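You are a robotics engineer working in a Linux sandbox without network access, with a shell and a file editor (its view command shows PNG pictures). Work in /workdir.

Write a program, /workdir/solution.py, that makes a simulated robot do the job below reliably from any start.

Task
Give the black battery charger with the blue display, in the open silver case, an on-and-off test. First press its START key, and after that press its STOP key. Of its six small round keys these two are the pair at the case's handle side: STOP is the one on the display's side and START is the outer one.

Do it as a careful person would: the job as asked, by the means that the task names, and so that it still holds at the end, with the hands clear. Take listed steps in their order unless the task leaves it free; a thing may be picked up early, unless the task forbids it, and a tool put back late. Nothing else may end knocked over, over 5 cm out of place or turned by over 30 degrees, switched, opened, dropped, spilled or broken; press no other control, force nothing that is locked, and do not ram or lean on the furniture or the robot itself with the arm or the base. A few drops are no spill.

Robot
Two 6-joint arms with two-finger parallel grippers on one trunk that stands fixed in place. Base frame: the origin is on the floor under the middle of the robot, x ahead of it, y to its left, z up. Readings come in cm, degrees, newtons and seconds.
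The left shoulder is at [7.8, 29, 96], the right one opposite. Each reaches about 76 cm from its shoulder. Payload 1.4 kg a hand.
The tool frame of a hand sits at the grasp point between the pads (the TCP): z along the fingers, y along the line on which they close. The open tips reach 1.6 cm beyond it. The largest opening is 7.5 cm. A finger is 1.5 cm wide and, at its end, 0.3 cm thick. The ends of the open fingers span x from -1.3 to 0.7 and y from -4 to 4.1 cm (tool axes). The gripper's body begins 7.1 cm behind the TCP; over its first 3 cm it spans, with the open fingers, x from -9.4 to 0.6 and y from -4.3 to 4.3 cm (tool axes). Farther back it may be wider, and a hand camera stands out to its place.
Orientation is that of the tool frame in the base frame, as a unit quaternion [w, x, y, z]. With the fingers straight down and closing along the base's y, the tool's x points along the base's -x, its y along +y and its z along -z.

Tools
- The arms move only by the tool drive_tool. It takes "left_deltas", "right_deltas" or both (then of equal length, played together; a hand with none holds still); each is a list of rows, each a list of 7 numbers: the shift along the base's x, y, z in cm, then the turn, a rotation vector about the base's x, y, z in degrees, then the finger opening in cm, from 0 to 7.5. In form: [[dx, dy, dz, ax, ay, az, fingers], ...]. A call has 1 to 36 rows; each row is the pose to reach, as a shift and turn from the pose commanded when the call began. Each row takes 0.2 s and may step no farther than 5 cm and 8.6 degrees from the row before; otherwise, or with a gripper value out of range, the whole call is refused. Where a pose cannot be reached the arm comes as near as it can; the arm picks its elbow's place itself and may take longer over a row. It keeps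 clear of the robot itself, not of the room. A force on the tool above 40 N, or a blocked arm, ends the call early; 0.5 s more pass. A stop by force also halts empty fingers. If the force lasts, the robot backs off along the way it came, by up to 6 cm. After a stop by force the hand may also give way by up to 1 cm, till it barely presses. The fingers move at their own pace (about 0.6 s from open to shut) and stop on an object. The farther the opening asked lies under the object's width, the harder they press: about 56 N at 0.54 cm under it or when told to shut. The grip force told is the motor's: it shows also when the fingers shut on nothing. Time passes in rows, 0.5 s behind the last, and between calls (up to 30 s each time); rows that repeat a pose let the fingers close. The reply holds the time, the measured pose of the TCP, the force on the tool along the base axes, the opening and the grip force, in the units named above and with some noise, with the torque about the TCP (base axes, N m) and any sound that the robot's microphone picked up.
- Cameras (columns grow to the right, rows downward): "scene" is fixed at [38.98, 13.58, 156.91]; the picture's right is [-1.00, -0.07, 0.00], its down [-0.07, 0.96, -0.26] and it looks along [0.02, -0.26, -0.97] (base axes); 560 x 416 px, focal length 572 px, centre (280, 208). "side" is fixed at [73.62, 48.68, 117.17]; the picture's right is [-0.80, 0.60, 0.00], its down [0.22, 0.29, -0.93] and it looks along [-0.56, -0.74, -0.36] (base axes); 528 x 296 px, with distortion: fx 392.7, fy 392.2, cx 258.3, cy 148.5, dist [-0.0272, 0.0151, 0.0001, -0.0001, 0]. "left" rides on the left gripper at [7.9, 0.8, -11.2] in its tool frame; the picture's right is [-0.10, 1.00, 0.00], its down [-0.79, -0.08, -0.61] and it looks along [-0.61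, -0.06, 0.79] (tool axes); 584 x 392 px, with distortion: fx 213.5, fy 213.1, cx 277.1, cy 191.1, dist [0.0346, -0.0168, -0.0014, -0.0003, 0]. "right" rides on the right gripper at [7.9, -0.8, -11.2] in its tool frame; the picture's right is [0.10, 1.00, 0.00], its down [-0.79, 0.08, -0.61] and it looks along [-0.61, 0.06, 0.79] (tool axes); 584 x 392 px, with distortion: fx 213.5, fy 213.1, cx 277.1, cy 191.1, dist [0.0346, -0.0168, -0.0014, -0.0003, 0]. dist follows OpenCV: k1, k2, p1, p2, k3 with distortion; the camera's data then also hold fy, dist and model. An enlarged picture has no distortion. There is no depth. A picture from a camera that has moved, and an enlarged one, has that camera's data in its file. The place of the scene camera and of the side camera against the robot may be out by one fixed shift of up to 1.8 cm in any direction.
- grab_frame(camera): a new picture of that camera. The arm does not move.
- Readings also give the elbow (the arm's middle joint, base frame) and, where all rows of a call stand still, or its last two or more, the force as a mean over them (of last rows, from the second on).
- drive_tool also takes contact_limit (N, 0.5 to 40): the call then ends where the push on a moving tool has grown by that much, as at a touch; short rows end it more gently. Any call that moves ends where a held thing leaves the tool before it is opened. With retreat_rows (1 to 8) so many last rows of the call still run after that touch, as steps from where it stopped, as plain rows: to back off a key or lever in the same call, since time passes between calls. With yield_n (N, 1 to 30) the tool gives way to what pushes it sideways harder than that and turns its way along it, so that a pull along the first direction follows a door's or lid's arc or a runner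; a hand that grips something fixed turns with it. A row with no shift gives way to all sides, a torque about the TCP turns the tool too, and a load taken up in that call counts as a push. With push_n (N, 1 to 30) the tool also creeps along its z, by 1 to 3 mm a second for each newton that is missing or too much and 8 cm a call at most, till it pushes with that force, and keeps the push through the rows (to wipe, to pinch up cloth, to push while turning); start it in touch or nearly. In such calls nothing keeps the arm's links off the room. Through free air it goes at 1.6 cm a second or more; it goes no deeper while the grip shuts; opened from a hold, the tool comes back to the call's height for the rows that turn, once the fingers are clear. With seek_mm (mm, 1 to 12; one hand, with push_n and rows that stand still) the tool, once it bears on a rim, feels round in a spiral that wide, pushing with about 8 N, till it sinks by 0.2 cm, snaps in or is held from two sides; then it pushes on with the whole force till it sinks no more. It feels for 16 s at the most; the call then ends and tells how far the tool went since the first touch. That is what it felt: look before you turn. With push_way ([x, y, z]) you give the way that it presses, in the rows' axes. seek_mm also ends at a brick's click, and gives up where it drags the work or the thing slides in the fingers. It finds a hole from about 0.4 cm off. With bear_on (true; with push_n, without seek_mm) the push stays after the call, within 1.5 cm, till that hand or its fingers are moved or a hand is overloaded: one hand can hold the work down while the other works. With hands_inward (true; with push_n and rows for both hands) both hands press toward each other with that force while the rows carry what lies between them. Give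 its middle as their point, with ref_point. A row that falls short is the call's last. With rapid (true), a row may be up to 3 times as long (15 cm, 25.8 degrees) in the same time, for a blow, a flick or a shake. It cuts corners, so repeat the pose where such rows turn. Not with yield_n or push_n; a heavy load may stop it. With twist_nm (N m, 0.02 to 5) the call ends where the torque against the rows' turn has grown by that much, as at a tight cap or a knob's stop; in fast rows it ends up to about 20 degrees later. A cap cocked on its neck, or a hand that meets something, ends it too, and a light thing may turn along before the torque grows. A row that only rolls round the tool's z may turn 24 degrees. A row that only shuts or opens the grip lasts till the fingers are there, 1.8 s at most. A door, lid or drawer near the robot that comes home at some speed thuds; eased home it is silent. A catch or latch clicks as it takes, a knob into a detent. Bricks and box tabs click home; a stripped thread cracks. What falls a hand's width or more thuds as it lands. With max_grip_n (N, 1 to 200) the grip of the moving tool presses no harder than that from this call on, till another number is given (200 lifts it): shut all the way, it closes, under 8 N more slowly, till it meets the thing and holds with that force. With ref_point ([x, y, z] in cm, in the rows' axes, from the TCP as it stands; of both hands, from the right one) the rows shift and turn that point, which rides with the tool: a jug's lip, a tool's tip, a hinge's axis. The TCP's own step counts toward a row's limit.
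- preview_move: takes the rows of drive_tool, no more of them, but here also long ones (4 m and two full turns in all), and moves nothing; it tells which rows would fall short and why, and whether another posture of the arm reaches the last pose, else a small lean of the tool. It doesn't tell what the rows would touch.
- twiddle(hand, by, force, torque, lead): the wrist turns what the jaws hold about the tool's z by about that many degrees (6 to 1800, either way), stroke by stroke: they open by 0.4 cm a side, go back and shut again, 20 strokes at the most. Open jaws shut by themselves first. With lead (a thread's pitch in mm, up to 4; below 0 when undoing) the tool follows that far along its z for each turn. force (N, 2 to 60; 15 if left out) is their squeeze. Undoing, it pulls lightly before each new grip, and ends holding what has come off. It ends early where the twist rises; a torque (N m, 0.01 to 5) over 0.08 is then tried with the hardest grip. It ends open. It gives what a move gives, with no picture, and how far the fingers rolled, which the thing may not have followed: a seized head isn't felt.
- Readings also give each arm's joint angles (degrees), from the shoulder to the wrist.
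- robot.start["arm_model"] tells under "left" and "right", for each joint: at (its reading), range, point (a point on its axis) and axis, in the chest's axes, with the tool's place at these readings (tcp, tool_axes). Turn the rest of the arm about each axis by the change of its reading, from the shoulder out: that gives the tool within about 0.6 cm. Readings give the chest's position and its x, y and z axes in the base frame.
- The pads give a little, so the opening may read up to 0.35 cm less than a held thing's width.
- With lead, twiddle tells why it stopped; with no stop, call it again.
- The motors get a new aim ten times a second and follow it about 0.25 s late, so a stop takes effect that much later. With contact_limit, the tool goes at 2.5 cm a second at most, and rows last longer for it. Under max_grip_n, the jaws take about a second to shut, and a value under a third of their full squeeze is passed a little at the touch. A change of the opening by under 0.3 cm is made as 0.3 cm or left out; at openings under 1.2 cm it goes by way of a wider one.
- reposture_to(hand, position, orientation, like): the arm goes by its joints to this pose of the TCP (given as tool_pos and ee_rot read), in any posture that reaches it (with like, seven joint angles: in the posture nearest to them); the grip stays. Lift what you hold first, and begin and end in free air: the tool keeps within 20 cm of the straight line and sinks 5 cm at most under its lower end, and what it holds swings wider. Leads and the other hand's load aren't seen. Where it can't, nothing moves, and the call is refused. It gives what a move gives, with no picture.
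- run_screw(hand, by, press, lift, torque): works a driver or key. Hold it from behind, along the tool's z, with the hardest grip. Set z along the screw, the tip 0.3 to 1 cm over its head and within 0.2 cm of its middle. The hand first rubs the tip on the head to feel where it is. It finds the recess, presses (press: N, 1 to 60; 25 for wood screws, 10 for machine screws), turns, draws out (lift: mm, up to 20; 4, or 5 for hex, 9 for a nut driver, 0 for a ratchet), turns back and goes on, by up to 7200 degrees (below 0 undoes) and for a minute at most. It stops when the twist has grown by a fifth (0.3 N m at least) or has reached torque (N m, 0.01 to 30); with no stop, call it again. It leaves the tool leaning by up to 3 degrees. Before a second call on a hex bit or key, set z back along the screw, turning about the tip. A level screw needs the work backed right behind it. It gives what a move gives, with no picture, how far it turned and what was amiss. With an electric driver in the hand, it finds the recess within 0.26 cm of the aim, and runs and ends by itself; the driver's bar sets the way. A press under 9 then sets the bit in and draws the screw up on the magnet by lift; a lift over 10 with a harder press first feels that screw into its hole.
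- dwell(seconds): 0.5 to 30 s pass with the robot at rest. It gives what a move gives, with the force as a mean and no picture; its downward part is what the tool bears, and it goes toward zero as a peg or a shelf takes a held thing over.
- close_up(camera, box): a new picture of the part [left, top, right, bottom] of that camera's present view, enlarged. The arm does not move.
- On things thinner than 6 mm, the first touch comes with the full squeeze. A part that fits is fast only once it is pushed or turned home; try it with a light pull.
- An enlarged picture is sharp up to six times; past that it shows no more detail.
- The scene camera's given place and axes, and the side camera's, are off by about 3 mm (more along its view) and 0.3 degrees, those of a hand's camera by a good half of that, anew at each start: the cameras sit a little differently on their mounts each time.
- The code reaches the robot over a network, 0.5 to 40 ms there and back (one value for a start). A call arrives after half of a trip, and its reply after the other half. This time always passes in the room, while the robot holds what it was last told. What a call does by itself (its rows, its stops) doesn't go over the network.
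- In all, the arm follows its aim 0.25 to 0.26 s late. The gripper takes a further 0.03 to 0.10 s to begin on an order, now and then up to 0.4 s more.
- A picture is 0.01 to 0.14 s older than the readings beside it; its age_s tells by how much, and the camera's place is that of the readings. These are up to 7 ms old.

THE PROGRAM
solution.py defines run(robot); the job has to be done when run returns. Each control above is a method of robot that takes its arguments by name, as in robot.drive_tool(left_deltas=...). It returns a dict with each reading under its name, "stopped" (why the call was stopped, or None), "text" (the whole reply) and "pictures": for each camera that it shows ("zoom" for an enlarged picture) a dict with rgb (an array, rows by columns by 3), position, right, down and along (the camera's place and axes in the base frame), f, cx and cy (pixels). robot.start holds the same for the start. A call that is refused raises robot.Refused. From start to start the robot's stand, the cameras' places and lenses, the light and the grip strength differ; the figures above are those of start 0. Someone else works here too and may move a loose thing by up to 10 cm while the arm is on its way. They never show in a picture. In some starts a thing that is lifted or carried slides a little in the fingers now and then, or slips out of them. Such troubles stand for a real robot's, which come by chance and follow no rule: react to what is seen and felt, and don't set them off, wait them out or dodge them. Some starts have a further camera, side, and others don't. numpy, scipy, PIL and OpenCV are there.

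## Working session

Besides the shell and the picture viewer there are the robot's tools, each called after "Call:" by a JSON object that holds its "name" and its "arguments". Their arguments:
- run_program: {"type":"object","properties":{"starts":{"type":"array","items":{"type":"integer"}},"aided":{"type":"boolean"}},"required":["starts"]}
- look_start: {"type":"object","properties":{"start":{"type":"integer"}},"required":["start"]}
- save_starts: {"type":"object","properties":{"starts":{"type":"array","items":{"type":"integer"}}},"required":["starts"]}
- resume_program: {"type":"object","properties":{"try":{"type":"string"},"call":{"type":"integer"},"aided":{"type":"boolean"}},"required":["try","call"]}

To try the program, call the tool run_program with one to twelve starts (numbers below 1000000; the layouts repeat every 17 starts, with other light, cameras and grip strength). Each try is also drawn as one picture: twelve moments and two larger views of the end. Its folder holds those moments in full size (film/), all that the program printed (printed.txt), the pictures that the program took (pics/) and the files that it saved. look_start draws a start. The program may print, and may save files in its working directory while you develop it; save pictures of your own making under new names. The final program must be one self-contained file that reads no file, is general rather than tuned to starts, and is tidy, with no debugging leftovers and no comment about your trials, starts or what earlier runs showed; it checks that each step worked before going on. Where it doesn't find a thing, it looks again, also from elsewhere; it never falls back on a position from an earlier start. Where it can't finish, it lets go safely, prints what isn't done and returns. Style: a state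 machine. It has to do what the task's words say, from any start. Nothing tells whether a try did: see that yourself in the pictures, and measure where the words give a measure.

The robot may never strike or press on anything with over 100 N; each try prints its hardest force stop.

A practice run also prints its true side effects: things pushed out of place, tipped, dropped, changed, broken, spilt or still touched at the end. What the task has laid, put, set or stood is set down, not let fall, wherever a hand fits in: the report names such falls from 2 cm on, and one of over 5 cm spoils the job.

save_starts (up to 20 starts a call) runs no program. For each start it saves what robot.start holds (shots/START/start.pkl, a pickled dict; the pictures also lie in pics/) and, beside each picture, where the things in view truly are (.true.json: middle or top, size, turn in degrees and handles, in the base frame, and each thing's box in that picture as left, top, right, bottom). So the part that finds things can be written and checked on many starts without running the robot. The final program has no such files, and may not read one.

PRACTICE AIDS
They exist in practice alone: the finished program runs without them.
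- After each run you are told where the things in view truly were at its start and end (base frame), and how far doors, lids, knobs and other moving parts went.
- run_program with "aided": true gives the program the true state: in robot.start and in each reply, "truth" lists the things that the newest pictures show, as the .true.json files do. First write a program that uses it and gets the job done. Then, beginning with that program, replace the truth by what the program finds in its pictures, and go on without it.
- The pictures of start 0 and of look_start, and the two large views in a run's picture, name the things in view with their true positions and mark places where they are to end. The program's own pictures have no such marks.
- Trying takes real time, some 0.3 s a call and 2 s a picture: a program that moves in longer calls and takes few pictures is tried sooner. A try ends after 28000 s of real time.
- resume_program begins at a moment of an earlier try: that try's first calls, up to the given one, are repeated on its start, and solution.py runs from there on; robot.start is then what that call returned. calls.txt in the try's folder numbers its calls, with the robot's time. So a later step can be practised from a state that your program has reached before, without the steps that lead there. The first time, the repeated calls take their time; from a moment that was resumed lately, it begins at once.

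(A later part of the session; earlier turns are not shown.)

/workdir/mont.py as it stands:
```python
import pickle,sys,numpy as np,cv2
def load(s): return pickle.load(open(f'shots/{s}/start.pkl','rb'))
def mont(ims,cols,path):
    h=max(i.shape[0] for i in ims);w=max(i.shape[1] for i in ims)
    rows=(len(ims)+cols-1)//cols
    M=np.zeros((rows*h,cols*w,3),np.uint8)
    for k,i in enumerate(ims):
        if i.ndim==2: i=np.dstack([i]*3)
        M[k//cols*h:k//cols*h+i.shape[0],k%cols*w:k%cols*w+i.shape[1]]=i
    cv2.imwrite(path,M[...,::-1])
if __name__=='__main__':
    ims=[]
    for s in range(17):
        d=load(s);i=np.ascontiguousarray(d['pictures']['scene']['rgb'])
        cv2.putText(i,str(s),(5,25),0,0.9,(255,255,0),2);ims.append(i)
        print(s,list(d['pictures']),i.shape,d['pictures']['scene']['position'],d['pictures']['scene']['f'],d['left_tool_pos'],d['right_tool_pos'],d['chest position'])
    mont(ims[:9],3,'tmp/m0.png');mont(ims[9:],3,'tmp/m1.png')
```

Call:
{"name": "run_program", "arguments": {"starts": [0], "aided": true}}

```text
start 0: the program ran to its end; ended at 4 s after 11 calls; force stops 0; side effects: none; picture: runs/002_start0/film.png
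truly, at the start (base frame, cm): start key middle [51.9, -2.0, 80.2], slid to -0.0 (shut 0.0, open 0.2); stop key middle [51.9, 0.0, 80.2], slid to -0.0 (shut 0.0, open 0.2); left case latch middle [42.4, 14.6, 78.5], turned to 146.0 degrees (shut 0.0, open 146.0); right case latch middle [42.4, -14.8, 78.5], turned to 146.0 degrees (shut 0.0, open 146.0); case handle middle [41.9, 0.0, 76.6], turned to 33.0 degrees (shut 33.0, open 165.0); ribbon balance board middle [47.7, -13.5, 77.7], turned -90.0 degrees; battery charger middle [55.3, 6.7, 78.2], turned -90.0 degrees; case divider middle [55.1, -12.9, 78.7], turned -90.0 degrees; case divider middle [55.0, -14.1, 78.6], turned -90.0 degrees; case divider middle [55.1, -11.6, 78.8], turned -90.0 degrees; case divider middle [55.0, -15.4, 78.5], turned -90.0 degrees; charge lead middle [52.6, -7.2, 76.7]; charge plug middle [50.9, -4.3, 75.7], turned 154.0 degrees; carton lid middle [57.9, -19.6, 82.7], turned to -0.0 degrees (shut 0.0, open 130.0); minus key middle [55.0, 0.1, 80.2], slid to -0.0 (shut 0.0, open 0.2); plus key middle [55.0, -1.9, 80.2], slid to -0.0 (shut 0.0, open 0.2)
truly, at the end (base frame, cm): start key middle [51.9, -2.0, 80.2], slid to -0.0 (shut 0.0, open 0.2); stop key middle [51.9, 0.0, 80.2], slid to -0.0 (shut 0.0, open 0.2); right case latch middle [42.4, -14.8, 78.5], turned to 146.0 degrees (shut 0.0, open 146.0); case handle middle [41.9, 0.0, 76.6], turned to 33.0 degrees (shut 33.0, open 165.0); ribbon balance board middle [47.7, -13.5, 77.7], turned -90.0 degrees; charge plug middle [50.9, -4.3, 75.7], turned 154.0 degrees; charge lead middle [52.6, -7.2, 76.7]; plus key middle [55.0, -1.9, 80.2], slid to -0.0 (shut 0.0, open 0.2); minus key middle [55.0, 0.1, 80.2], slid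 to -0.0 (shut 0.0, open 0.2); case divider middle [55.1, -11.6, 78.8], turned -90.0 degrees; case divider middle [55.1, -12.9, 78.7], turned -90.0 degrees; case divider middle [55.0, -14.1, 78.6], turned -90.0 degrees; case divider middle [55.0, -15.4, 78.5], turned -90.0 degrees; cell count key middle [58.1, -1.9, 80.2], slid to -0.0 (shut 0.0, open 0.2); mode key middle [58.1, 0.1, 80.2], slid to -0.0 (shut 0.0, open 0.2); carton lid middle [57.9, -19.6, 82.7], turned to -0.0 degrees (shut 0.0, open 130.0)
truly, parts that move: start key slides from 0 (shut) to 2 (open) mm: -0 at the start, -0 to -0 on the way, -0 at the end; stop key slides from 0 (shut) to 2 (open) mm: -0 at the start, -0 to -0 on the way, -0 at the end; left case latch turns from 0 (shut) to 146 (open) degrees: 146 at the start, 146 to 146 on the way, 146 at the end; right case latch turns from 0 (shut) to 146 (open) degrees: 146 at the start, 146 to 146 on the way, 146 at the end; case handle turns from 33 (shut) to 165 (open) degrees: 33 at the start, 33 to 33 on the way, 33 at the end; carton lid turns from 0 (shut) to 130 (open) degrees: -0 at the start, -0 to -0 on the way, -0 at the end; minus key slides from 0 (shut) to 2 (open) mm: -0 at the start, -0 to -0 on the way, -0 at the end; plus key slides from 0 (shut) to 2 (open) mm: -0 at the start, -0 to -0 on the way, -0 at the end
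.89, 105.42]), 'right': array([-9.800e-02,  9.951e-01,  8.000e-04]), 'down': array([0.7794, 0.0763, 0.6218]), 'along': array([ 0.6187,  0.0615, -0.7831]), 'f': 420.0, 'cx': 247.6, 'cy': 178.0, 'age_s': 0.026, 'rgb': (391, 584, 3)}}
---
clock: 3.8
left_tool_pos: [30.12, 14.43, 96.49]
left_ee_rot: [0.003, 0.0, 1.0, -0.006]
left_ft_force: [0.1, 0.3, -0.3]
left_moment: [0.04, 0.05, 0.0]
left_opening: 7.49
left_finger_force: 0.1
left_joint angles: [28.4, 11.0, 0.0, 95.8, 72.6, 89.5, 28.4]
left_elbow: [12.21, 26.6, 121.91]
right_tool_pos: [42.7, -7.04, 88.59]
right_ee_rot: [-0.001, -0.001, 1.0, -0.004]
right_ft_force: [8.0, 5.5, 1.7]
right_moment: [-0.01, 0.06, 0.02]
right_opening: 0.0
right_finger_force: 42.2
right_joint angles: [29.3, 49.2, 0.0, 56.0, 75.1, 90.3, 29.2]
right_elbow: [25.2, -19.21, 113.2]
right joints allow a turn about the tool's z of: [90.0, -150.0]
chest position: [-0.0, -0.0, 95.99]
chest axes: [[1.0, 0.0, 0.0], [0.0, 1.0, 0.0], [0.0, 0.0, 1.0]]
{'stopped': 'NoneType', 'text': 'str', 'clock': 'float', 'left_tool_pos': 'list', 'left_ee_rot': 'list', 'left_ft_force': 'list', 'left_moment': 'list', 'left_opening': 'float', 'left_finger_force': 'float', 'left_joint angles': 'list', 'left_elbow': 'list', 'right_tool_pos': 'list', 'right_ee_rot': 'list', 'right_ft_force': 'list', 'right_moment': 'list', 'right_opening': 'float', 'right_finger_force': 'float', 'right_joint angles': 'list', 'right_elbow': 'list', "right joints allow a turn about the tool's z of": 'list', 'chest position': 'list', 'chest axes': 'list', 'truth': 'list', 'pictures': 'dict'}
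{}
---
taken
{'stopped': 'NoneType', 'text': 'str', 'taken': 'str', 'truth': 'list', 'pictures': 'dict'}
{'right': {'position': array([ 34.85,  -7.78, 100.01]), 'right': array([-0.0989,  0.995 , -0.0065]), 'down': array([0.7889, 0.0823, 0.609 ]), 'along': array([ 0.6066,  0.0551, -0.7931]), 'f': 213.5, 'cx': 277.1, 'cy': 191.1, 'fy': 213.1, 'dist': array([ 0.0346, -0.0168, -0.0014, -0.0003,  0.    ]), 'model': 'radial', 'age_s': 0.013, 'rgb': (392, 584, 3)}}
---
1.97 times; it has an f, cx and cy of its own
{'stopped': 'NoneType', 'text': 'str', '1.97 times; it has an f, cx and cy of its own': 'str', 'truth': 'list', 'pictures': 'dict'}
{'zoom': {'position': array([ 34.85,  -7.78, 100.01]), 'right': array([-0.0989,  0.995 , -0.0065]), 'down': array([0.7889, 0.0824, 0.6089]), 'along': array([ 0.6065,  0.055 , -0.7931]), 'f': 420.0, 'cx': 247.6, 'cy': 178.0, 'age_s': 0.043, 'rgb': (391, 584, 3)}}
---
```

```bash
cd /workdir/runs/002_start0; ls . pics film; cat calls.txt | cut -c1-300; cat printed.txt | cut -c1-400 | head -80
```

```text
.:
calls.txt
film
film.png
pics
printed.txt
solution.py

film:
00_0s.png
01_0s.png
02_0s.png
03_4s.png
04_4s.png
05_4s.png
06_4s.png
07_4s.png
08_4s.png
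09_4s.png
10_4s.png
11_4s.png

pics:
000_left.json
000_left.png
000_right.json
000_right.png
000_scene.json
000_scene.png
000_side.json
000_side.png
001_zoom.json
001_zoom.png
004_right.json
004_right.png
005_zoom.json
005_zoom.png
007_right.json
007_right.png
008_zoom.json
008_zoom.png
009_scene.json
009_scene.png
010_side.json
010_side.png
011_left.json
011_left.png
1 0.1 s close_up
2 0.1 s preview_move
3 2.2 s drive_tool
4 2.2 s grab_frame
5 2.3 s close_up
6 3.8 s drive_tool
7 3.8 s grab_frame
8 3.9 s close_up
9 3.9 s grab_frame
10 3.9 s grab_frame
11 4.0 s grab_frame
<class 'list'>
4.33 times; it has an f, cx and cy of its own
{'stopped': 'NoneType', 'text': 'str', '4.33 times; it has an f, cx and cy of its own': 'str', 'truth': 'list', 'pictures': 'dict'}
{'zoom': {'position': array([ 38.98,  13.58, 156.91]), 'right': array([-0.9976, -0.0695,  0.    ]), 'down': array([-0.0672,  0.9637, -0.2583]), 'along': array([ 0.018 , -0.2577, -0.9661]), 'f': 2476.4, 'cx': 761.0, 'cy': 0.0, 'age_s': 0.026, 'rgb': (416, 560, 3)}}
---
right hand would fall short: row 8, 9, 10, 11, 12 (row 8: joint 4 at its end (1 is at the shoulder); short by 2.2 cm and 0.0 degrees; no clear posture reaches the last pose from here; it does with the tool turned by [21.0, -21.0, 0.0] degrees about the base axes)
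clock: 2.2
left_tool_pos: [30.12, 14.44, 96.49]
left_ee_rot: [0.003, 0.0, 1.0, -0.006]
left_ft_force: [0.0, -0.5, -0.7]
left_moment: [-0.02, -0.02, 0.03]
left_opening: 7.49
left_finger_force: 0.0
left_joint angles: [28.4, 11.0, 0.0, 95.8, 72.6, 89.5, 28.4]
left_elbow: [12.21, 26.6, 121.91]
right_tool_pos: [42.85, -7.08, 94.14]
right_ee_rot: [0.006, 0.0, 1.0, 0.001]
right_ft_force: [7.6, 3.6, 1.8]
right_moment: [0.01, 0.07, -0.03]
right_opening: 0.0
right_finger_force: 42.2
right_joint angles: [29.2, 50.0, 0.0, 41.9, 87.5, 90.3, 29.1]
right_elbow: [25.4, -19.21, 113.0]
right hand out of reach, approached as far as the arm can: row 8 (row 8: joint 4 at its end (1 is at the shoulder); short by 2.2 cm and 0.0 degrees)
right joints allow a turn about the tool's z of: [90.0, -10.0]
chest position: [0.01, -0.0, 95.99]
chest axes: [[1.0, 0.0, 0.0], [0.0, 1.0, 0.0], [0.0, 0.0, 1.0]]
{'stopped': 'NoneType', 'text': 'str', 'clock': 'float', 'left_tool_pos': 'list', 'left_ee_rot': 'list', 'left_ft_force': 'list', 'left_moment': 'list', 'left_opening': 'float', 'left_finger_force': 'float', 'left_joint angles': 'list', 'left_elbow': 'list', 'right_tool_pos': 'list', 'right_ee_rot': 'list', 'right_ft_force': 'list', 'right_moment': 'list', 'right_opening': 'float', 'right_finger_f
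{}
---
taken
{'stopped': 'NoneType', 'text': 'str', 'taken': 'str', 'truth': 'list', 'pictures': 'dict'}
{'right': {'position': array([ 34.84,  -7.9 , 105.42]), 'right': array([-9.800e-02,  9.952e-01,  8.000e-04]), 'down': array([0.7794, 0.0763, 0.6219]), 'along': array([ 0.6188,  0.0616, -0.7831]), 'f': 213.5, 'cx': 277.1, 'cy': 191.1, 'fy': 213.1, 'dist': array([ 0.0346, -0.0168, -0.0014, -0.0003,  0.    ]), 'model': 'radial', 'age_s': 0.03, 'rgb': (392, 584, 3)}}
---
1.97 times; it has an f, cx and cy of its own
{'stopped': 'NoneType', 'text': 'str', '1.97 times; it has an f, cx and cy of its own': 'str', 'truth': 'list', 'pictures': 'dict'}
{'zoom': {'position': array([ 34.84,  -7.89, 105.42]), 'right': array([-9.800e-02,  9.951e-01,  8.000e-04]), 'down': array([0.7794, 0.0763, 0.6218]), 'along': array([ 0.6187,  0.0615, -0.7831]), 'f': 420.0, 'cx': 247.6, 'cy': 178.0, 'age_s': 0.026, 'rgb': (391, 584, 3)}}
---
clock: 3.8
left_tool_pos: [30.12, 14.43, 96.49]
left_ee_rot: [0.003, 0.0, 1.0, -0.006]
left_ft_force: [0.1, 0.3, -0.3]
left_moment: [0.04, 0.05, 0.0]
left_opening: 7.49
left_finger_force: 0.1
left_joint angles: [28.4, 11.0, 0.0, 95.8, 72.6, 89.5, 28.4]
left_elbow: [12.21, 26.6, 121.91]
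right_tool_pos: [42.7, -7.04, 88.59]
right_ee_rot: [-0.001, -0.001, 1.0, -0.004]
right_ft_force: [8.0, 5.5, 1.7]
right_moment: [-0.01, 0.06, 0.02]
right_opening: 0.0
right_finger_force: 42.2
right_joint angles: [29.3, 49.2, 0.0, 56.0, 75.1, 90.3, 29.2]
right_elbow: [25.2, -19.21, 113.2]
right joints allow a turn about the tool's z of: [90.0, -150.0]
chest position: [-0.0, -0.0, 95.99]
chest axes: [[1.0, 0.0, 0.0], [0.0, 1.0, 0.0], [0.0, 0.0, 1.0]]
{'stopped': 'NoneType', 'text': 'str', 'clock': 'float', 'left_tool_pos': 'list', 'left_ee_rot': 'list', 'left_ft_force': 'list', 'left_moment': 'list', 'left_opening': 'float', 'left_finger_force': 'float', 'left_joint angles': 'list', 'left_elbow': 'list', 'right_tool_pos': 'list', 'right_ee_rot': 'list', 'right_ft_force': 'list', 'right_moment': 'list', 'right_opening': 'float', 'right_finger_f
{}
---
taken
{'stopped': 'NoneType', 'text': 'str', 'taken': 'str', 'truth': 'list', 'pictures': 'dict'}
{'right': {'position': array([ 34.85,  -7.78, 100.01]), 'right': array([-0.0989,  0.995 , -0.0065]), 'down': array([0.7889, 0.0823, 0.609 ]), 'along': array([ 0.6066,  0.0551, -0.7931]), 'f': 213.5, 'cx': 277.1, 'cy': 191.1, 'fy': 213.1, 'dist': array([ 0.0346, -0.0168, -0.0014, -0.0003,  0.    ]), 'model': 'radial', 'age_s': 0.013, 'rgb': (392, 584, 3)}}
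---
1.97 times; it has an f, cx and cy of its own
{'stopped': 'NoneType', 'text': 'str', '1.97 times; it has an f, cx and cy of its own': 'str', 'truth': 'list', 'pictures': 'dict'}
{'zoom': {'position': array([ 34.85,  -7.78, 100.01]), 'right': array([-0.0989,  0.995 , -0.0065]), 'down': array([0.7889, 0.0824, 0.6089]), 'along': array([ 0.6065,  0.055 , -0.7931]), 'f': 420.0, 'cx': 247.6, 'cy': 178.0, 'age_s': 0.043, 'rgb': (391, 584, 3)}}
---
```

View /workdir/runs/002_start0/film.png

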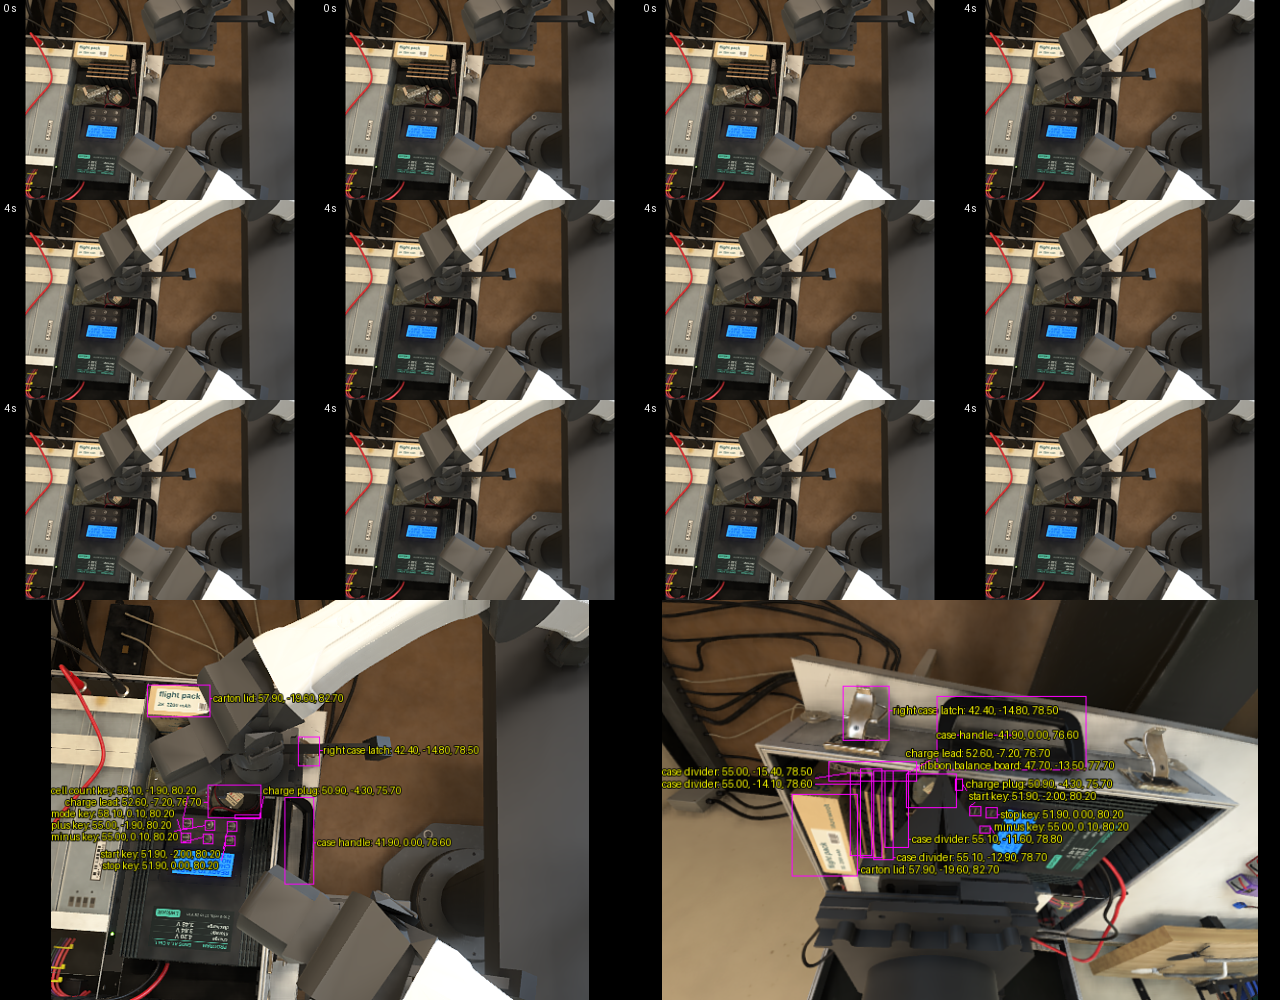

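View /workdir/runs/002_start0/pics/001_zoom.png

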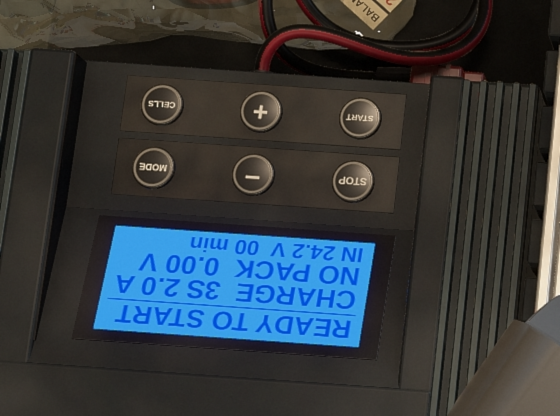

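View /workdir/runs/002_start0/pics/008_zoom.png

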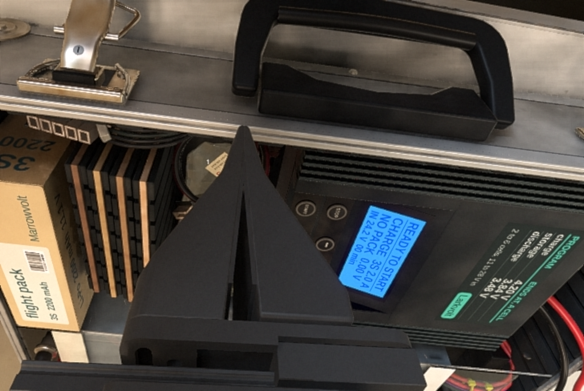

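View /workdir/runs/002_start0/pics/007_right.png

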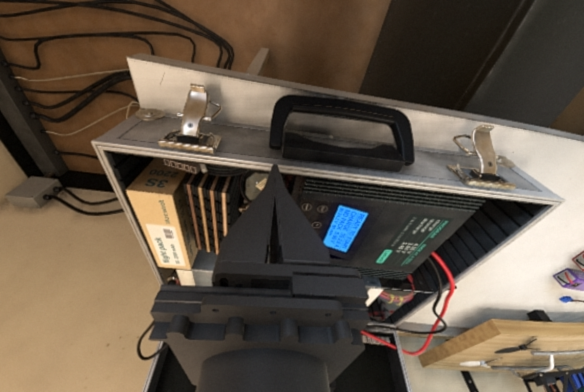

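View /workdir/runs/002_start0/pics/010_side.png

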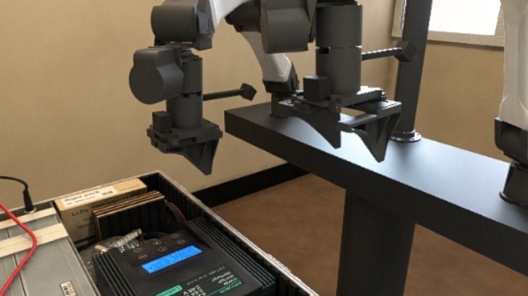

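View /workdir/runs/002_start0/pics/011_left.png

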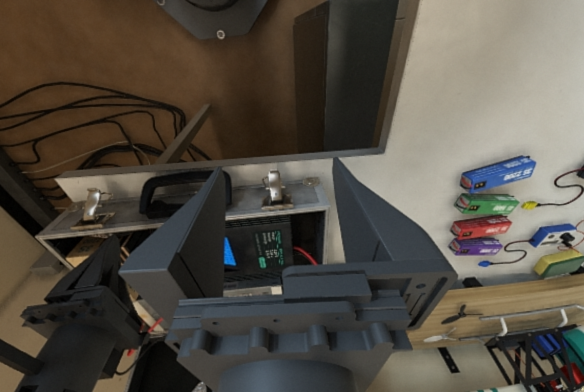

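```bash
cd /workdir; cat > kin.py <<'E'
import numpy as np,pickle
from scipy.spatial.transform import Rotation as R
from scipy.optimize import least_squares
S=pickle.load(open('shots/0/start.pkl','rb'))
def fk(m,q,chest=np.array([0,0,96.])):
    Rm=np.eye(3);t=np.zeros(3)
    for a,p,d in zip(m['axis'],m['point'],np.array(q)-m['at']):
        if not any(a): continue
        r=R.from_rotvec(np.array(a)/np.linalg.norm(a)*np.radians(d)).as_matrix();p=np.array(p)
        t=t+Rm@(p-r@p);Rm=Rm@r
    return Rm@m['tcp']+t+chest,Rm@np.array(m['tool_axes']).T
idx=[0,1,3,4,5,6]
def ik(m,P,Rt):
    def full(x):
        q=np.zeros(7);q[idx]=x;return q
    def res(x):
        p,r=fk(m,full(x));return np.r_[p-P,20*R.from_matrix(r@Rt.T).as_rotvec()]
    rg=np.array(m['range'])[idx]
    best=None
    for j6 in (-80,0,80):
        x0=np.array([28,60,45,45,90,j6.__float__()])
        s=least_squares(res,x0,bounds=(rg[:,0],rg[:,1]))
        if best is None or s.cost<best.cost: best=s
        if s.cost<1e-6: break
    return best.x,np.sqrt(2*best.cost)
D=np.diag([-1.,1,-1])
def ori(az,tilt,roll):
    return (R.from_euler('z',az,degrees=True)*R.from_euler('y',-tilt,degrees=True)*R.from_euler('z',roll,degrees=True)).as_matrix()@D
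if __name__=='__main__':
  m=S['arm_model']['right']
  for x in (51.9,56.9,61.9):
    for roll in (0,-45,-90,-110,90):
      for tilt in range(10,60,5):
        K=np.array([x,0,80.4]);az=np.degrees(np.arctan2(K[1]+30,K[0]-6));Rt=ori(az,tilt,roll)
        out=[ik(m,K+[0,0,h]-1.6*Rt[:,2],Rt) for h in (0,6)]
        if max(o[1] for o in out)<0.02:
            print(x,roll,tilt,[o[0].round(0) for o in out],'cam',(Rt@[7.9,-.8,-12.8]).round(1));break
E
python3 kin.py
```

```text
51.9 0 20 [array([33., 61., 49., 50., 90.,  0.]), array([33., 62., 34., 64., 90.,  0.])] cam [-9.4 -7.1  9.3]
51.9 -45 20 [array([30., 58., 57., 46., 89., 42.]), array([30., 56., 46., 58., 89., 42.])] cam [-11.3  -1.4   9.9]
51.9 -90 10 [array([28., 63., 47., 61., 89., 85.]), array([28., 64., 31., 75., 89., 85.])] cam [-6.8  5.  12.5]
51.9 -110 10 [array([ 28.,  58.,  57.,  55.,  89., 105.]), array([ 28.,  56.,  47.,  68.,  89., 105.])] cam [-4.5  6.3 12.9]
51.9 90 10 [array([ 38.,  63.,  47.,  61.,  91., -85.]), array([ 38.,  64.,  31.,  75.,  91., -85.])] cam [ 3.1 -7.4 12.7]
56.9 0 30 [array([31., 61., 51., 37., 90.,  0.]), array([31., 60., 40., 50., 90.,  0.])] cam [-11.   -7.4   7.1]
56.9 -45 25 [array([27., 65., 43., 47., 89., 42.]), array([27., 68., 25., 63., 89., 42.])] cam [-12.   -1.3   9. ]
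56.9 -90 20 [array([26., 63., 49., 48., 88., 86.]), array([26., 62., 36., 61., 88., 86.])] cam [-8.4  4.2 11.8]
56.9 -110 15 [array([ 26.,  66.,  43.,  56.,  89., 106.]), array([ 26.,  67.,  26.,  72.,  89., 106.])] cam [-5.1  5.9 12.9]
56.9 90 20 [array([ 35.,  63.,  49.,  48.,  92., -86.]), array([ 35.,  62.,  36.,  61.,  92., -86.])] cam [ 0.9 -8.6 12.3]
61.9 0 40 [array([28., 63., 52., 25., 90.,  0.]), array([28., 61., 42., 36., 90.,  0.])] cam [-12.2  -7.5   4.7]
61.9 -45 35 [array([25., 67., 43., 34., 88., 42.]), array([25., 67., 30., 48., 88., 42.])] cam [-13.3  -1.4   7. ]
61.9 -90 30 [array([24., 65., 49., 36., 88., 86.]), array([24., 63., 39., 48., 88., 86.])] cam [-10.    3.6  10.7]
61.9 -110 25 [array([ 24.,  67.,  43.,  44.,  88., 106.]), array([ 24.,  67.,  30.,  58.,  88., 106.])] cam [-6.8  5.1 12.4]
61.9 90 30 [array([ 33.,  65.,  49.,  36.,  92., -86.]), array([ 33.,  63.,  39.,  48.,  92., -86.])] cam [-1.3 -9.7 11.5]
```

```bash
cd /workdir; cat > solution.py <<'E'
import numpy as np, cv2, pickle
from scipy.spatial.transform import Rotation as R
D=np.diag([-1.,1,-1])
def ori(az,tilt,roll):
    return (R.from_euler('z',az,degrees=True)*R.from_euler('y',-tilt,degrees=True)*R.from_euler('z',roll,degrees=True)).as_matrix()@D
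def proj(p,X):
    d=np.array(X)-p['position'];z=d@p['along']
    return np.array([p['cx']+p['f']*(d@p['right'])/z,p['cy']+p['f']*(d@p['down'])/z])
def pose(r,h='right'):
    q=r[h+'_ee_rot'];return np.array(r[h+'_tool_pos']),R.from_quat([*q[1:],q[0]]).as_matrix()
def run(robot):
    s=robot.start;log=[]
    st={'r':s}
    def zoom(cam,p,X,w,tag):
        u=proj(p,X);h=w*p['rgb'].shape[0]/p['rgb'].shape[1]
        H,W=p['rgb'].shape[:2]
        u=np.clip(u,[w,h],[W-w,H-h])
        r=robot.close_up(camera=cam,box=[int(u[0]-w),int(u[1]-h),int(u[0]+w),int(u[1]+h)])
        log.append((tag,st['r'],r['pictures']['zoom']))
    def grab(cam):
        p=robot.grab_frame(camera=cam)['pictures'][cam];log.append((cam,st['r'],p));return p
    def go(P,Rt,g=0,h='right'):
        p,r=pose(st['r'],h);d=P-p;w=R.from_matrix(Rt@r.T).as_rotvec(degrees=True)
        n=int(max(np.linalg.norm(d)/2,np.linalg.norm(w)/6,1))+1
        rows=[[*(d*(i+1)/n),*(w*(i+1)/n),g] for i in range(n)]
        st['r']=r=robot.drive_tool(**{h+'_deltas':rows})
        p,rr=pose(r,h)
        print('go',P.round(2),'err',(p-P).round(2),R.from_matrix(rr@Rt.T).as_rotvec(degrees=True).round(1),r[h+'_ft_force'],r[h+'_joint angles'],r['stopped'],[l for l in r['text'].split('\n') if 'reach' in l])
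    K=np.array([t for t in s['truth'] if t['name']=='stop key'][0]['centre'])+[0,0,.2]
    zoom('scene',s['pictures']['scene'],K+[3,2,0],60,'scene')
    p,r=pose(s)
    zoom('right',s['pictures']['right'],p+r@[0,3.8,0],49,'open')
    zoom('right',s['pictures']['right'],p+r@[0,-3.8,0],49,'open')
    zoom('left',s['pictures']['left'],p+r@[0,0,-1],60,'other')
    az=np.degrees(np.arctan2(K[1]+30,K[0]-6));tilt=15+(K[0]-52)*1.8
    Rt=ori(az,tilt,-90)
    pl,rl=pose(s,'left')
    go(pl+[-3,10,2],rl,7.5,'left')
    go(p+[2,0,0],ori(az,tilt,-45))
    for h in (10,6,3.5):
        go(K+[0,0,h]-1.6*Rt[:,2],Rt)
        pic=grab('right')
        zoom('right',pic,K+[1.5,1,0],100,'hand')
        zoom('right',pic,K+[0,0,h],49,'tip')
    pic=grab('left');zoom('left',pic,K+[0,0,4],49,'other')
    pic=grab('side');zoom('side',pic,K+[0,0,4],49,'side')
    grab('scene')
    pickle.dump(log,open('log.pkl','wb'))
E
```

```text
(no output)
```

Call:
{"name": "run_program", "arguments": {"starts": [0,1,2], "aided": true}}

```text
start 0: the program ran to its end; ended at 9 s after 23 calls; force stops 0; side effects: none; picture: runs/003_start0/film.png
truly, at the start (base frame, cm): start key middle [51.9, -2.0, 80.2], slid to -0.0 (shut 0.0, open 0.2); stop key middle [51.9, 0.0, 80.2], slid to -0.0 (shut 0.0, open 0.2); left case latch middle [42.4, 14.6, 78.5], turned to 146.0 degrees (shut 0.0, open 146.0); right case latch middle [42.4, -14.8, 78.5], turned to 146.0 degrees (shut 0.0, open 146.0); case handle middle [41.9, 0.0, 76.6], turned to 33.0 degrees (shut 33.0, open 165.0); ribbon balance board middle [47.7, -13.5, 77.7], turned -90.0 degrees; battery charger middle [55.3, 6.7, 78.2], turned -90.0 degrees; case divider middle [55.1, -12.9, 78.7], turned -90.0 degrees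; case divider middle [55.0, -14.1, 78.6], turned -90.0 degrees; case divider middle [55.1, -11.6, 78.8], turned -90.0 degrees; case divider middle [55.0, -15.4, 78.5], turned -90.0 degrees; charge lead middle [52.6, -7.2, 76.7]; charge plug middle [50.9, -4.3, 75.7], turned 154.0 degrees; carton lid middle [57.9, -19.6, 82.7], turned to -0.0 degrees (shut 0.0, open 130.0); minus key middle [55.0, 0.1, 80.2], slid to -0.0 (shut 0.0, open 0.2); plus key middle [55.0, -1.9, 80.2], slid to -0.0 (shut 0.0, open 0.2)
truly, at the end (base frame, cm): start key middle [51.9, -2.0, 80.2], slid to -0.0 (shut 0.0, open 0.2); stop key middle [51.9, 0.0, 80.2], slid to -0.0 (shut 0.0, open 0.2); minus key middle [55.0, 0.1, 80.2], slid to -0.0 (shut 0.0, open 0.2); plus key middle [55.0, -1.9, 80.2], slid to -0.0 (shut 0.0, open 0.2); mode key middle [58.1, 0.1, 80.2], slid to -0.0 (shut 0.0, open 0.2); cell count key middle [58.1, -1.9, 80.2], slid to -0.0 (shut 0.0, open 0.2); battery charger middle [55.3, 6.7, 78.2], turned -90.0 degrees; charge lead middle [52.6, -7.2, 76.7]; case handle middle [41.9, 0.0, 76.6], turned to 33.0 degrees (shut 33.0, open 165.0); case divider middle [55.1, -11.6, 78.8], turned -90.0 degrees; balance board bag middle [58.7, -7.5, 77.5], turned -90.0 degrees; case divider middle [55.1, -12.9, 78.7], turned -90.0 degrees; case divider middle [55.0, -14.1, 78.6], turned -90.0 degrees; case divider middle [55.0, -15.4, 78.5], turned -90.0 degrees; ribbon balance board middle [47.7, -13.5, 77.7], turned -90.0 degrees; left case latch middle [42.4, 14.6, 78.5], turned to 146.0 degrees (shut 0.0, open 146.0)
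truly, parts that move: start key slides from 0 (shut) to 2 (open) mm: -0 at the start, -0 to -0 on the way, -0 at the end; stop key slides from 0 (shut) to 2 (open) mm: -0 at the start, -0 to -0 on the way, -0 at the end; left case latch turns from 0 (shut) to 146 (open) degrees: 146 at the start, 146 to 146 on the way, 146 at the end; right case latch turns from 0 (shut) to 146 (open) degrees: 146 at the start, 146 to 146 on the way, 146 at the end; case handle turns from 33 (shut) to 165 (open) degrees: 33 at the start, 33 to 33 on the way, 33 at the end; carton lid turns from 0 (shut) to 130 (open) degrees: -0 at the start, -0 to -0 on the way, -0 at the end; minus key slides from 0 (shut) to 2 (open) mm: -0 at the start, -0 to -0 on the way, -0 at the end; plus key slides from 0 (shut) to 2 (open) mm: -0 at the start, -0 to -0 on the way, -0 at the end
go [27.11 24.42 98.49] err [ 0.28 -0.12 -0.14] [ 0.3 -0.2  0. ] [3.4, -0.8, 1.6] [12.3, -2.3, 0.0, 105.9, 75.8, 89.8, 12.3] None []
go [ 32.17 -14.32  99.46] err [ 0.04  0.09 -0.06] [-0.3  0.4  0.4] [5.5, 3.3, 3.6] [25.0, 1.7, 0.0, 99.7, 64.5, 88.0, 36.8] None []
go [51.56 -0.22 91.95] err [-0.04 -0.26  0.43] [ 0.1 -0.9 -0.5] [-11.7, -5.9, -3.3] [28.0, 52.4, 0.0, 43.5, 68.4, 89.1, 85.4] None []
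go [51.56 -0.22 87.95] err [0.03 0.01 0.23] [ 0.1 -0.1 -0.3] [-5.3, -3.1, 0.3] [28.2, 53.5, 0.0, 50.9, 60.7, 88.8, 85.5] None []
go [51.56 -0.22 85.45] err [ 0.05  0.1  -0.06] [-0.   0.1 -0. ] [-11.2, -6.1, -0.3] [28.3, 54.6, 0.0, 55.1, 55.6, 88.8, 85.2] None []

start 1: the program ran to its end; ended at 9 s after 23 calls; force stops 0; side effects: none; picture: runs/003_start1/film.png
truly, at the start (base frame, cm): start key middle [56.9, -2.0, 80.2], slid to -0.0 (shut 0.0, open 0.2); stop key middle [56.9, 0.0, 80.2], slid to -0.0 (shut 0.0, open 0.2); right case latch middle [47.4, -14.8, 78.5], turned to 146.0 degrees (shut 0.0, open 146.0); left case latch middle [47.4, 14.6, 78.5], turned to 146.0 degrees (shut 0.0, open 146.0); ribbon balance board middle [52.7, -13.5, 77.7], turned -90.0 degrees; case handle middle [46.9, 0.0, 76.6], turned to 33.0 degrees (shut 33.0, open 165.0); case divider middle [60.0, -15.4, 78.5], turned -90.0 degrees; case divider middle [60.0, -14.1, 78.6], turned -90.0 degrees; carton lid middle [62.9, -19.6, 82.7], turned to -0.0 degrees (shut 0.0, open 130.0); case divider middle [60.1, -12.9, 78.7], turned -90.0 degrees; case divider middle [60.1, -11.6, 78.8], turned -90.0 degrees; charge lead middle [57.6, -7.2, 76.7]; charge plug middle [55.9, -4.3, 75.7], turned 154.0 degrees; battery carton middle [62.9, -19.4, 78.8], turned -90.0 degrees; plus key middle [60.0, -1.9, 80.2], slid to -0.0 (shut 0.0, open 0.2); minus key middle [60.0, 0.1, 80.2], slid to -0.0 (shut 0.0, open 0.2)
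truly, at the end (base frame, cm): start key middle [56.9, -2.0, 80.2], slid to -0.0 (shut 0.0, open 0.2); stop key middle [56.9, 0.0, 80.2], slid to -0.0 (shut 0.0, open 0.2); minus key middle [60.0, 0.1, 80.2], slid to -0.0 (shut 0.0, open 0.2); plus key middle [60.0, -1.9, 80.2], slid to -0.0 (shut 0.0, open 0.2); mode key middle [63.1, 0.1, 80.2], slid to -0.0 (shut 0.0, open 0.2); cell count key middle [63.1, -1.9, 80.2], slid to -0.0 (shut 0.0, open 0.2); charge lead middle [57.6, -7.2, 76.7]; battery charger middle [60.3, 6.7, 78.2], turned -90.0 degrees; case handle middle [46.9, 0.0, 76.6], turned to 33.0 degrees (shut 33.0, open 165.0); case divider middle [60.1, -11.6, 78.8], turned -90.0 degrees; balance board bag middle [63.7, -7.5, 77.5], turned -90.0 degrees; case divider middle [60.1, -12.9, 78.7], turned -90.0 degrees; case divider middle [60.0, -14.1, 78.6], turned -90.0 degrees; case divider middle [60.0, -15.4, 78.5], turned -90.0 degrees; ribbon balance board middle [52.7, -13.5, 77.7], turned -90.0 degrees; right case latch middle [47.4, -14.8, 78.5], turned to 146.0 degrees (shut 0.0, open 146.0)
truly, parts that move: start key slides from 0 (shut) to 2 (open) mm: -0 at the start, -0 to -0 on the way, -0 at the end; stop key slides from 0 (shut) to 2 (open) mm: -0 at the start, -0 to -0 on the way, -0 at the end; right case latch turns from 0 (shut) to 146 (open) degrees: 146 at the start, 146 to 146 on the way, 146 at the end; left case latch turns from 0 (shut) to 146 (open) degrees: 146 at the start, 146 to 146 on the way, 146 at the end; case handle turns from 33 (shut) to 165 (open) degrees: 33 at the start, 33 to 33 on the way, 33 at the end; carton lid turns from 0 (shut) to 130 (open) degrees: -0 at the start, -0 to -0 on the way, -0 at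 the end; plus key slides from 0 (shut) to 2 (open) mm: -0 at the start, -0 to -0 on the way, -0 at the end; minus key slides from 0 (shut) to 2 (open) mm: -0 at the start, -0 to -0 on the way, -0 at the end
go [27.44 23.77 98.45] err [0.33 0.03 0.08] [ 0.2 -0.3  0. ] [4.0, -1.4, 1.2] [13.6, -1.2, 0.0, 104.5, 76.2, 90.4, 13.5] None []
go [ 36.83 -18.63  96.46] err [ 0.04 -0.03 -0.07] [-0.4  0.6  0.3] [5.6, 1.9, 2.2] [13.1, 0.5, 0.0, 109.3, 48.1, 83.1, 28.6] None []
go [56.34 -0.33 91.86] err [ 0.09 -0.    0.65] [ 0.2 -1.2 -0.6] [-11.0, -6.1, -3.4] [25.8, 54.5, 0.0, 42.4, 58.2, 88.6, 86.0] None []
go [56.34 -0.33 87.86] err [ 0.11 -0.03  0.2 ] [-0.3 -0.3 -0.3] [-0.5, -0.7, 0.9] [25.7, 55.5, 0.0, 50.3, 50.4, 88.5, 85.7] None []
go [56.34 -0.33 85.36] err [-0.11 -0.08 -0.27] [-0.   0.2 -0. ] [-2.2, -1.1, 1.3] [25.6, 56.1, 0.0, 55.9, 44.4, 87.9, 85.5] None []

start 2: the program ran to its end; ended at 10 s after 23 calls; force stops 0; side effects: none; picture: runs/003_start2/film.png
truly, at the start (base frame, cm): start key middle [61.9, -2.0, 80.2], slid to -0.0 (shut 0.0, open 0.2); stop key middle [61.9, 0.0, 80.2], slid to -0.0 (shut 0.0, open 0.2); right case latch middle [52.4, -14.8, 78.5], turned to 146.0 degrees (shut 0.0, open 146.0); left case latch middle [52.4, 14.6, 78.5], turned to 146.0 degrees (shut 0.0, open 146.0); case handle middle [51.9, 0.0, 76.6], turned to 33.0 degrees (shut 33.0, open 165.0); ribbon balance board middle [57.7, -13.5, 77.7], turned -90.0 degrees; case divider middle [65.0, -15.4, 78.5], turned -90.0 degrees; case divider middle [65.0, -14.1, 78.6], turned -90.0 degrees; case divider middle [65.1, -12.9, 78.7], turned -90.0 degrees; carton lid middle [67.9, -19.6, 82.7], turned to -0.0 degrees (shut 0.0, open 130.0);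 case divider middle [65.1, -11.6, 78.8], turned -90.0 degrees; charge lead middle [62.6, -7.2, 76.7]; charge plug middle [60.9, -4.3, 75.7], turned 154.0 degrees; battery charger middle [65.3, 6.7, 78.2], turned -90.0 degrees; battery carton middle [67.9, -19.4, 78.8], turned -90.0 degrees; minus key middle [65.0, 0.1, 80.2], slid to -0.0 (shut 0.0, open 0.2)
truly, at the end (base frame, cm): start key middle [61.9, -2.0, 80.2], slid to -0.0 (shut 0.0, open 0.2); stop key middle [61.9, 0.0, 80.2], slid to -0.0 (shut 0.0, open 0.2); minus key middle [65.0, 0.1, 80.2], slid to -0.0 (shut 0.0, open 0.2); plus key middle [65.0, -1.9, 80.2], slid to -0.0 (shut 0.0, open 0.2); mode key middle [68.1, 0.1, 80.2], slid to -0.0 (shut 0.0, open 0.2); cell count key middle [68.1, -1.9, 80.2], slid to -0.0 (shut 0.0, open 0.2); charge plug middle [60.9, -4.3, 75.7], turned 154.0 degrees; charge lead middle [62.6, -7.2, 76.7]; battery charger middle [65.3, 6.7, 78.2], turned -90.0 degrees; case handle middle [51.9, 0.0, 76.6], turned to 33.0 degrees (shut 33.0, open 165.0); case divider middle [65.1, -11.6, 78.8], turned -90.0 degrees; balance board bag middle [68.7, -7.5, 77.5], turned -90.0 degrees; case divider middle [65.1, -12.9, 78.7], turned -90.0 degrees; case divider middle [65.0, -14.1, 78.6], turned -90.0 degrees; case divider middle [65.0, -15.4, 78.5], turned -90.0 degrees; ribbon balance board middle [57.7, -13.5, 77.7], turned -90.0 degrees
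truly, parts that move: start key slides from 0 (shut) to 2 (open) mm: -0 at the start, -0 to -0 on the way, -0 at the end; stop key slides from 0 (shut) to 2 (open) mm: -0 at the start, -0 to -0 on the way, -0 at the end; right case latch turns from 0 (shut) to 146 (open) degrees: 146 at the start, 146 to 146 on the way, 146 at the end; left case latch turns from 0 (shut) to 146 (open) degrees: 146 at the start, 146 to 146 on the way, 146 at the end; case handle turns from 33 (shut) to 165 (open) degrees: 33 at the start, 33 to 33 on the way, 33 at the end; carton lid turns from 0 (shut) to 130 (open) degrees: -0 at the start, -0 to -0 on the way, -0 at the end; minus key slides from 0 (shut) to 2 (open) mm: -0 at the start, -0 to -0 on the way, -0 at the end; plus key slides from 0 (shut) to 2 (open) mm: -0 at the start, -0 to -0 on the way, -0 at the end
go [28.89 19.96 98.51] err [ 0.19 -0.14 -0.01] [ 0.2 -0.   0.1] [3.1, -1.9, 1.1] [20.6, 4.2, 0.0, 99.1, 76.4, 90.4, 20.4] None []
go [ 36.5  -19.38  96.45] err [ 0.01  0.   -0.05] [-0.3  0.3  0.3] [4.9, 1.5, 1.5] [10.6, -8.5, 0.0, 120.6, 36.7, 80.6, 29.6] None []
go [61.14 -0.41 91.74] err [-0.03 -0.23  0.55] [ 0.5 -0.9 -0.2] [-13.1, -5.3, -2.4] [23.3, 56.6, 0.0, 43.3, 46.3, 87.4, 86.2] None []
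go [61.14 -0.41 87.74] err [-0.03  0.07  0.19] [-0.4  0.4 -0.1] [-2.1, -1.5, 1.3] [23.7, 59.4, 0.0, 47.0, 41.4, 87.7, 86.2] None []
go [61.14 -0.41 85.24] err [0.26 0.2  0.18] [ 0.1 -0.4 -0.2] [7.6, 3.8, 0.2] [23.6, 60.2, 0.0, 51.8, 34.8, 87.6, 86.2] None []
```

```bash
cd /workdir; ls runs/003_start0; cat > ml.py <<'E'
import pickle,sys,cv2,numpy as np
from mont import mont
def ml(run,out,sel=None,cols=3):
    L=pickle.load(open(f'runs/{run}/log.pkl','rb'));ims=[]
    for k,(tag,r,p) in enumerate(L):
        if sel and k not in sel: continue
        i=np.ascontiguousarray(p['rgb']).copy();cv2.putText(i,f'{k} {tag}',(5,20),0,0.6,(255,255,0),2);ims.append(i)
    mont(ims,cols,out)
if __name__=='__main__':
    ml(sys.argv[1],sys.argv[2],eval(sys.argv[3]) if len(sys.argv)>3 else None)
E
python3 ml.py 003_start0 tmp/a.png "range(9)"; python3 ml.py 003_start0 tmp/b.png "range(9,18)";python3 ml.py 003_start2 tmp/c.png "range(7,18)"
```

```text
calls.txt
film
film.png
log.pkl
pics
printed.txt
solution.py
```

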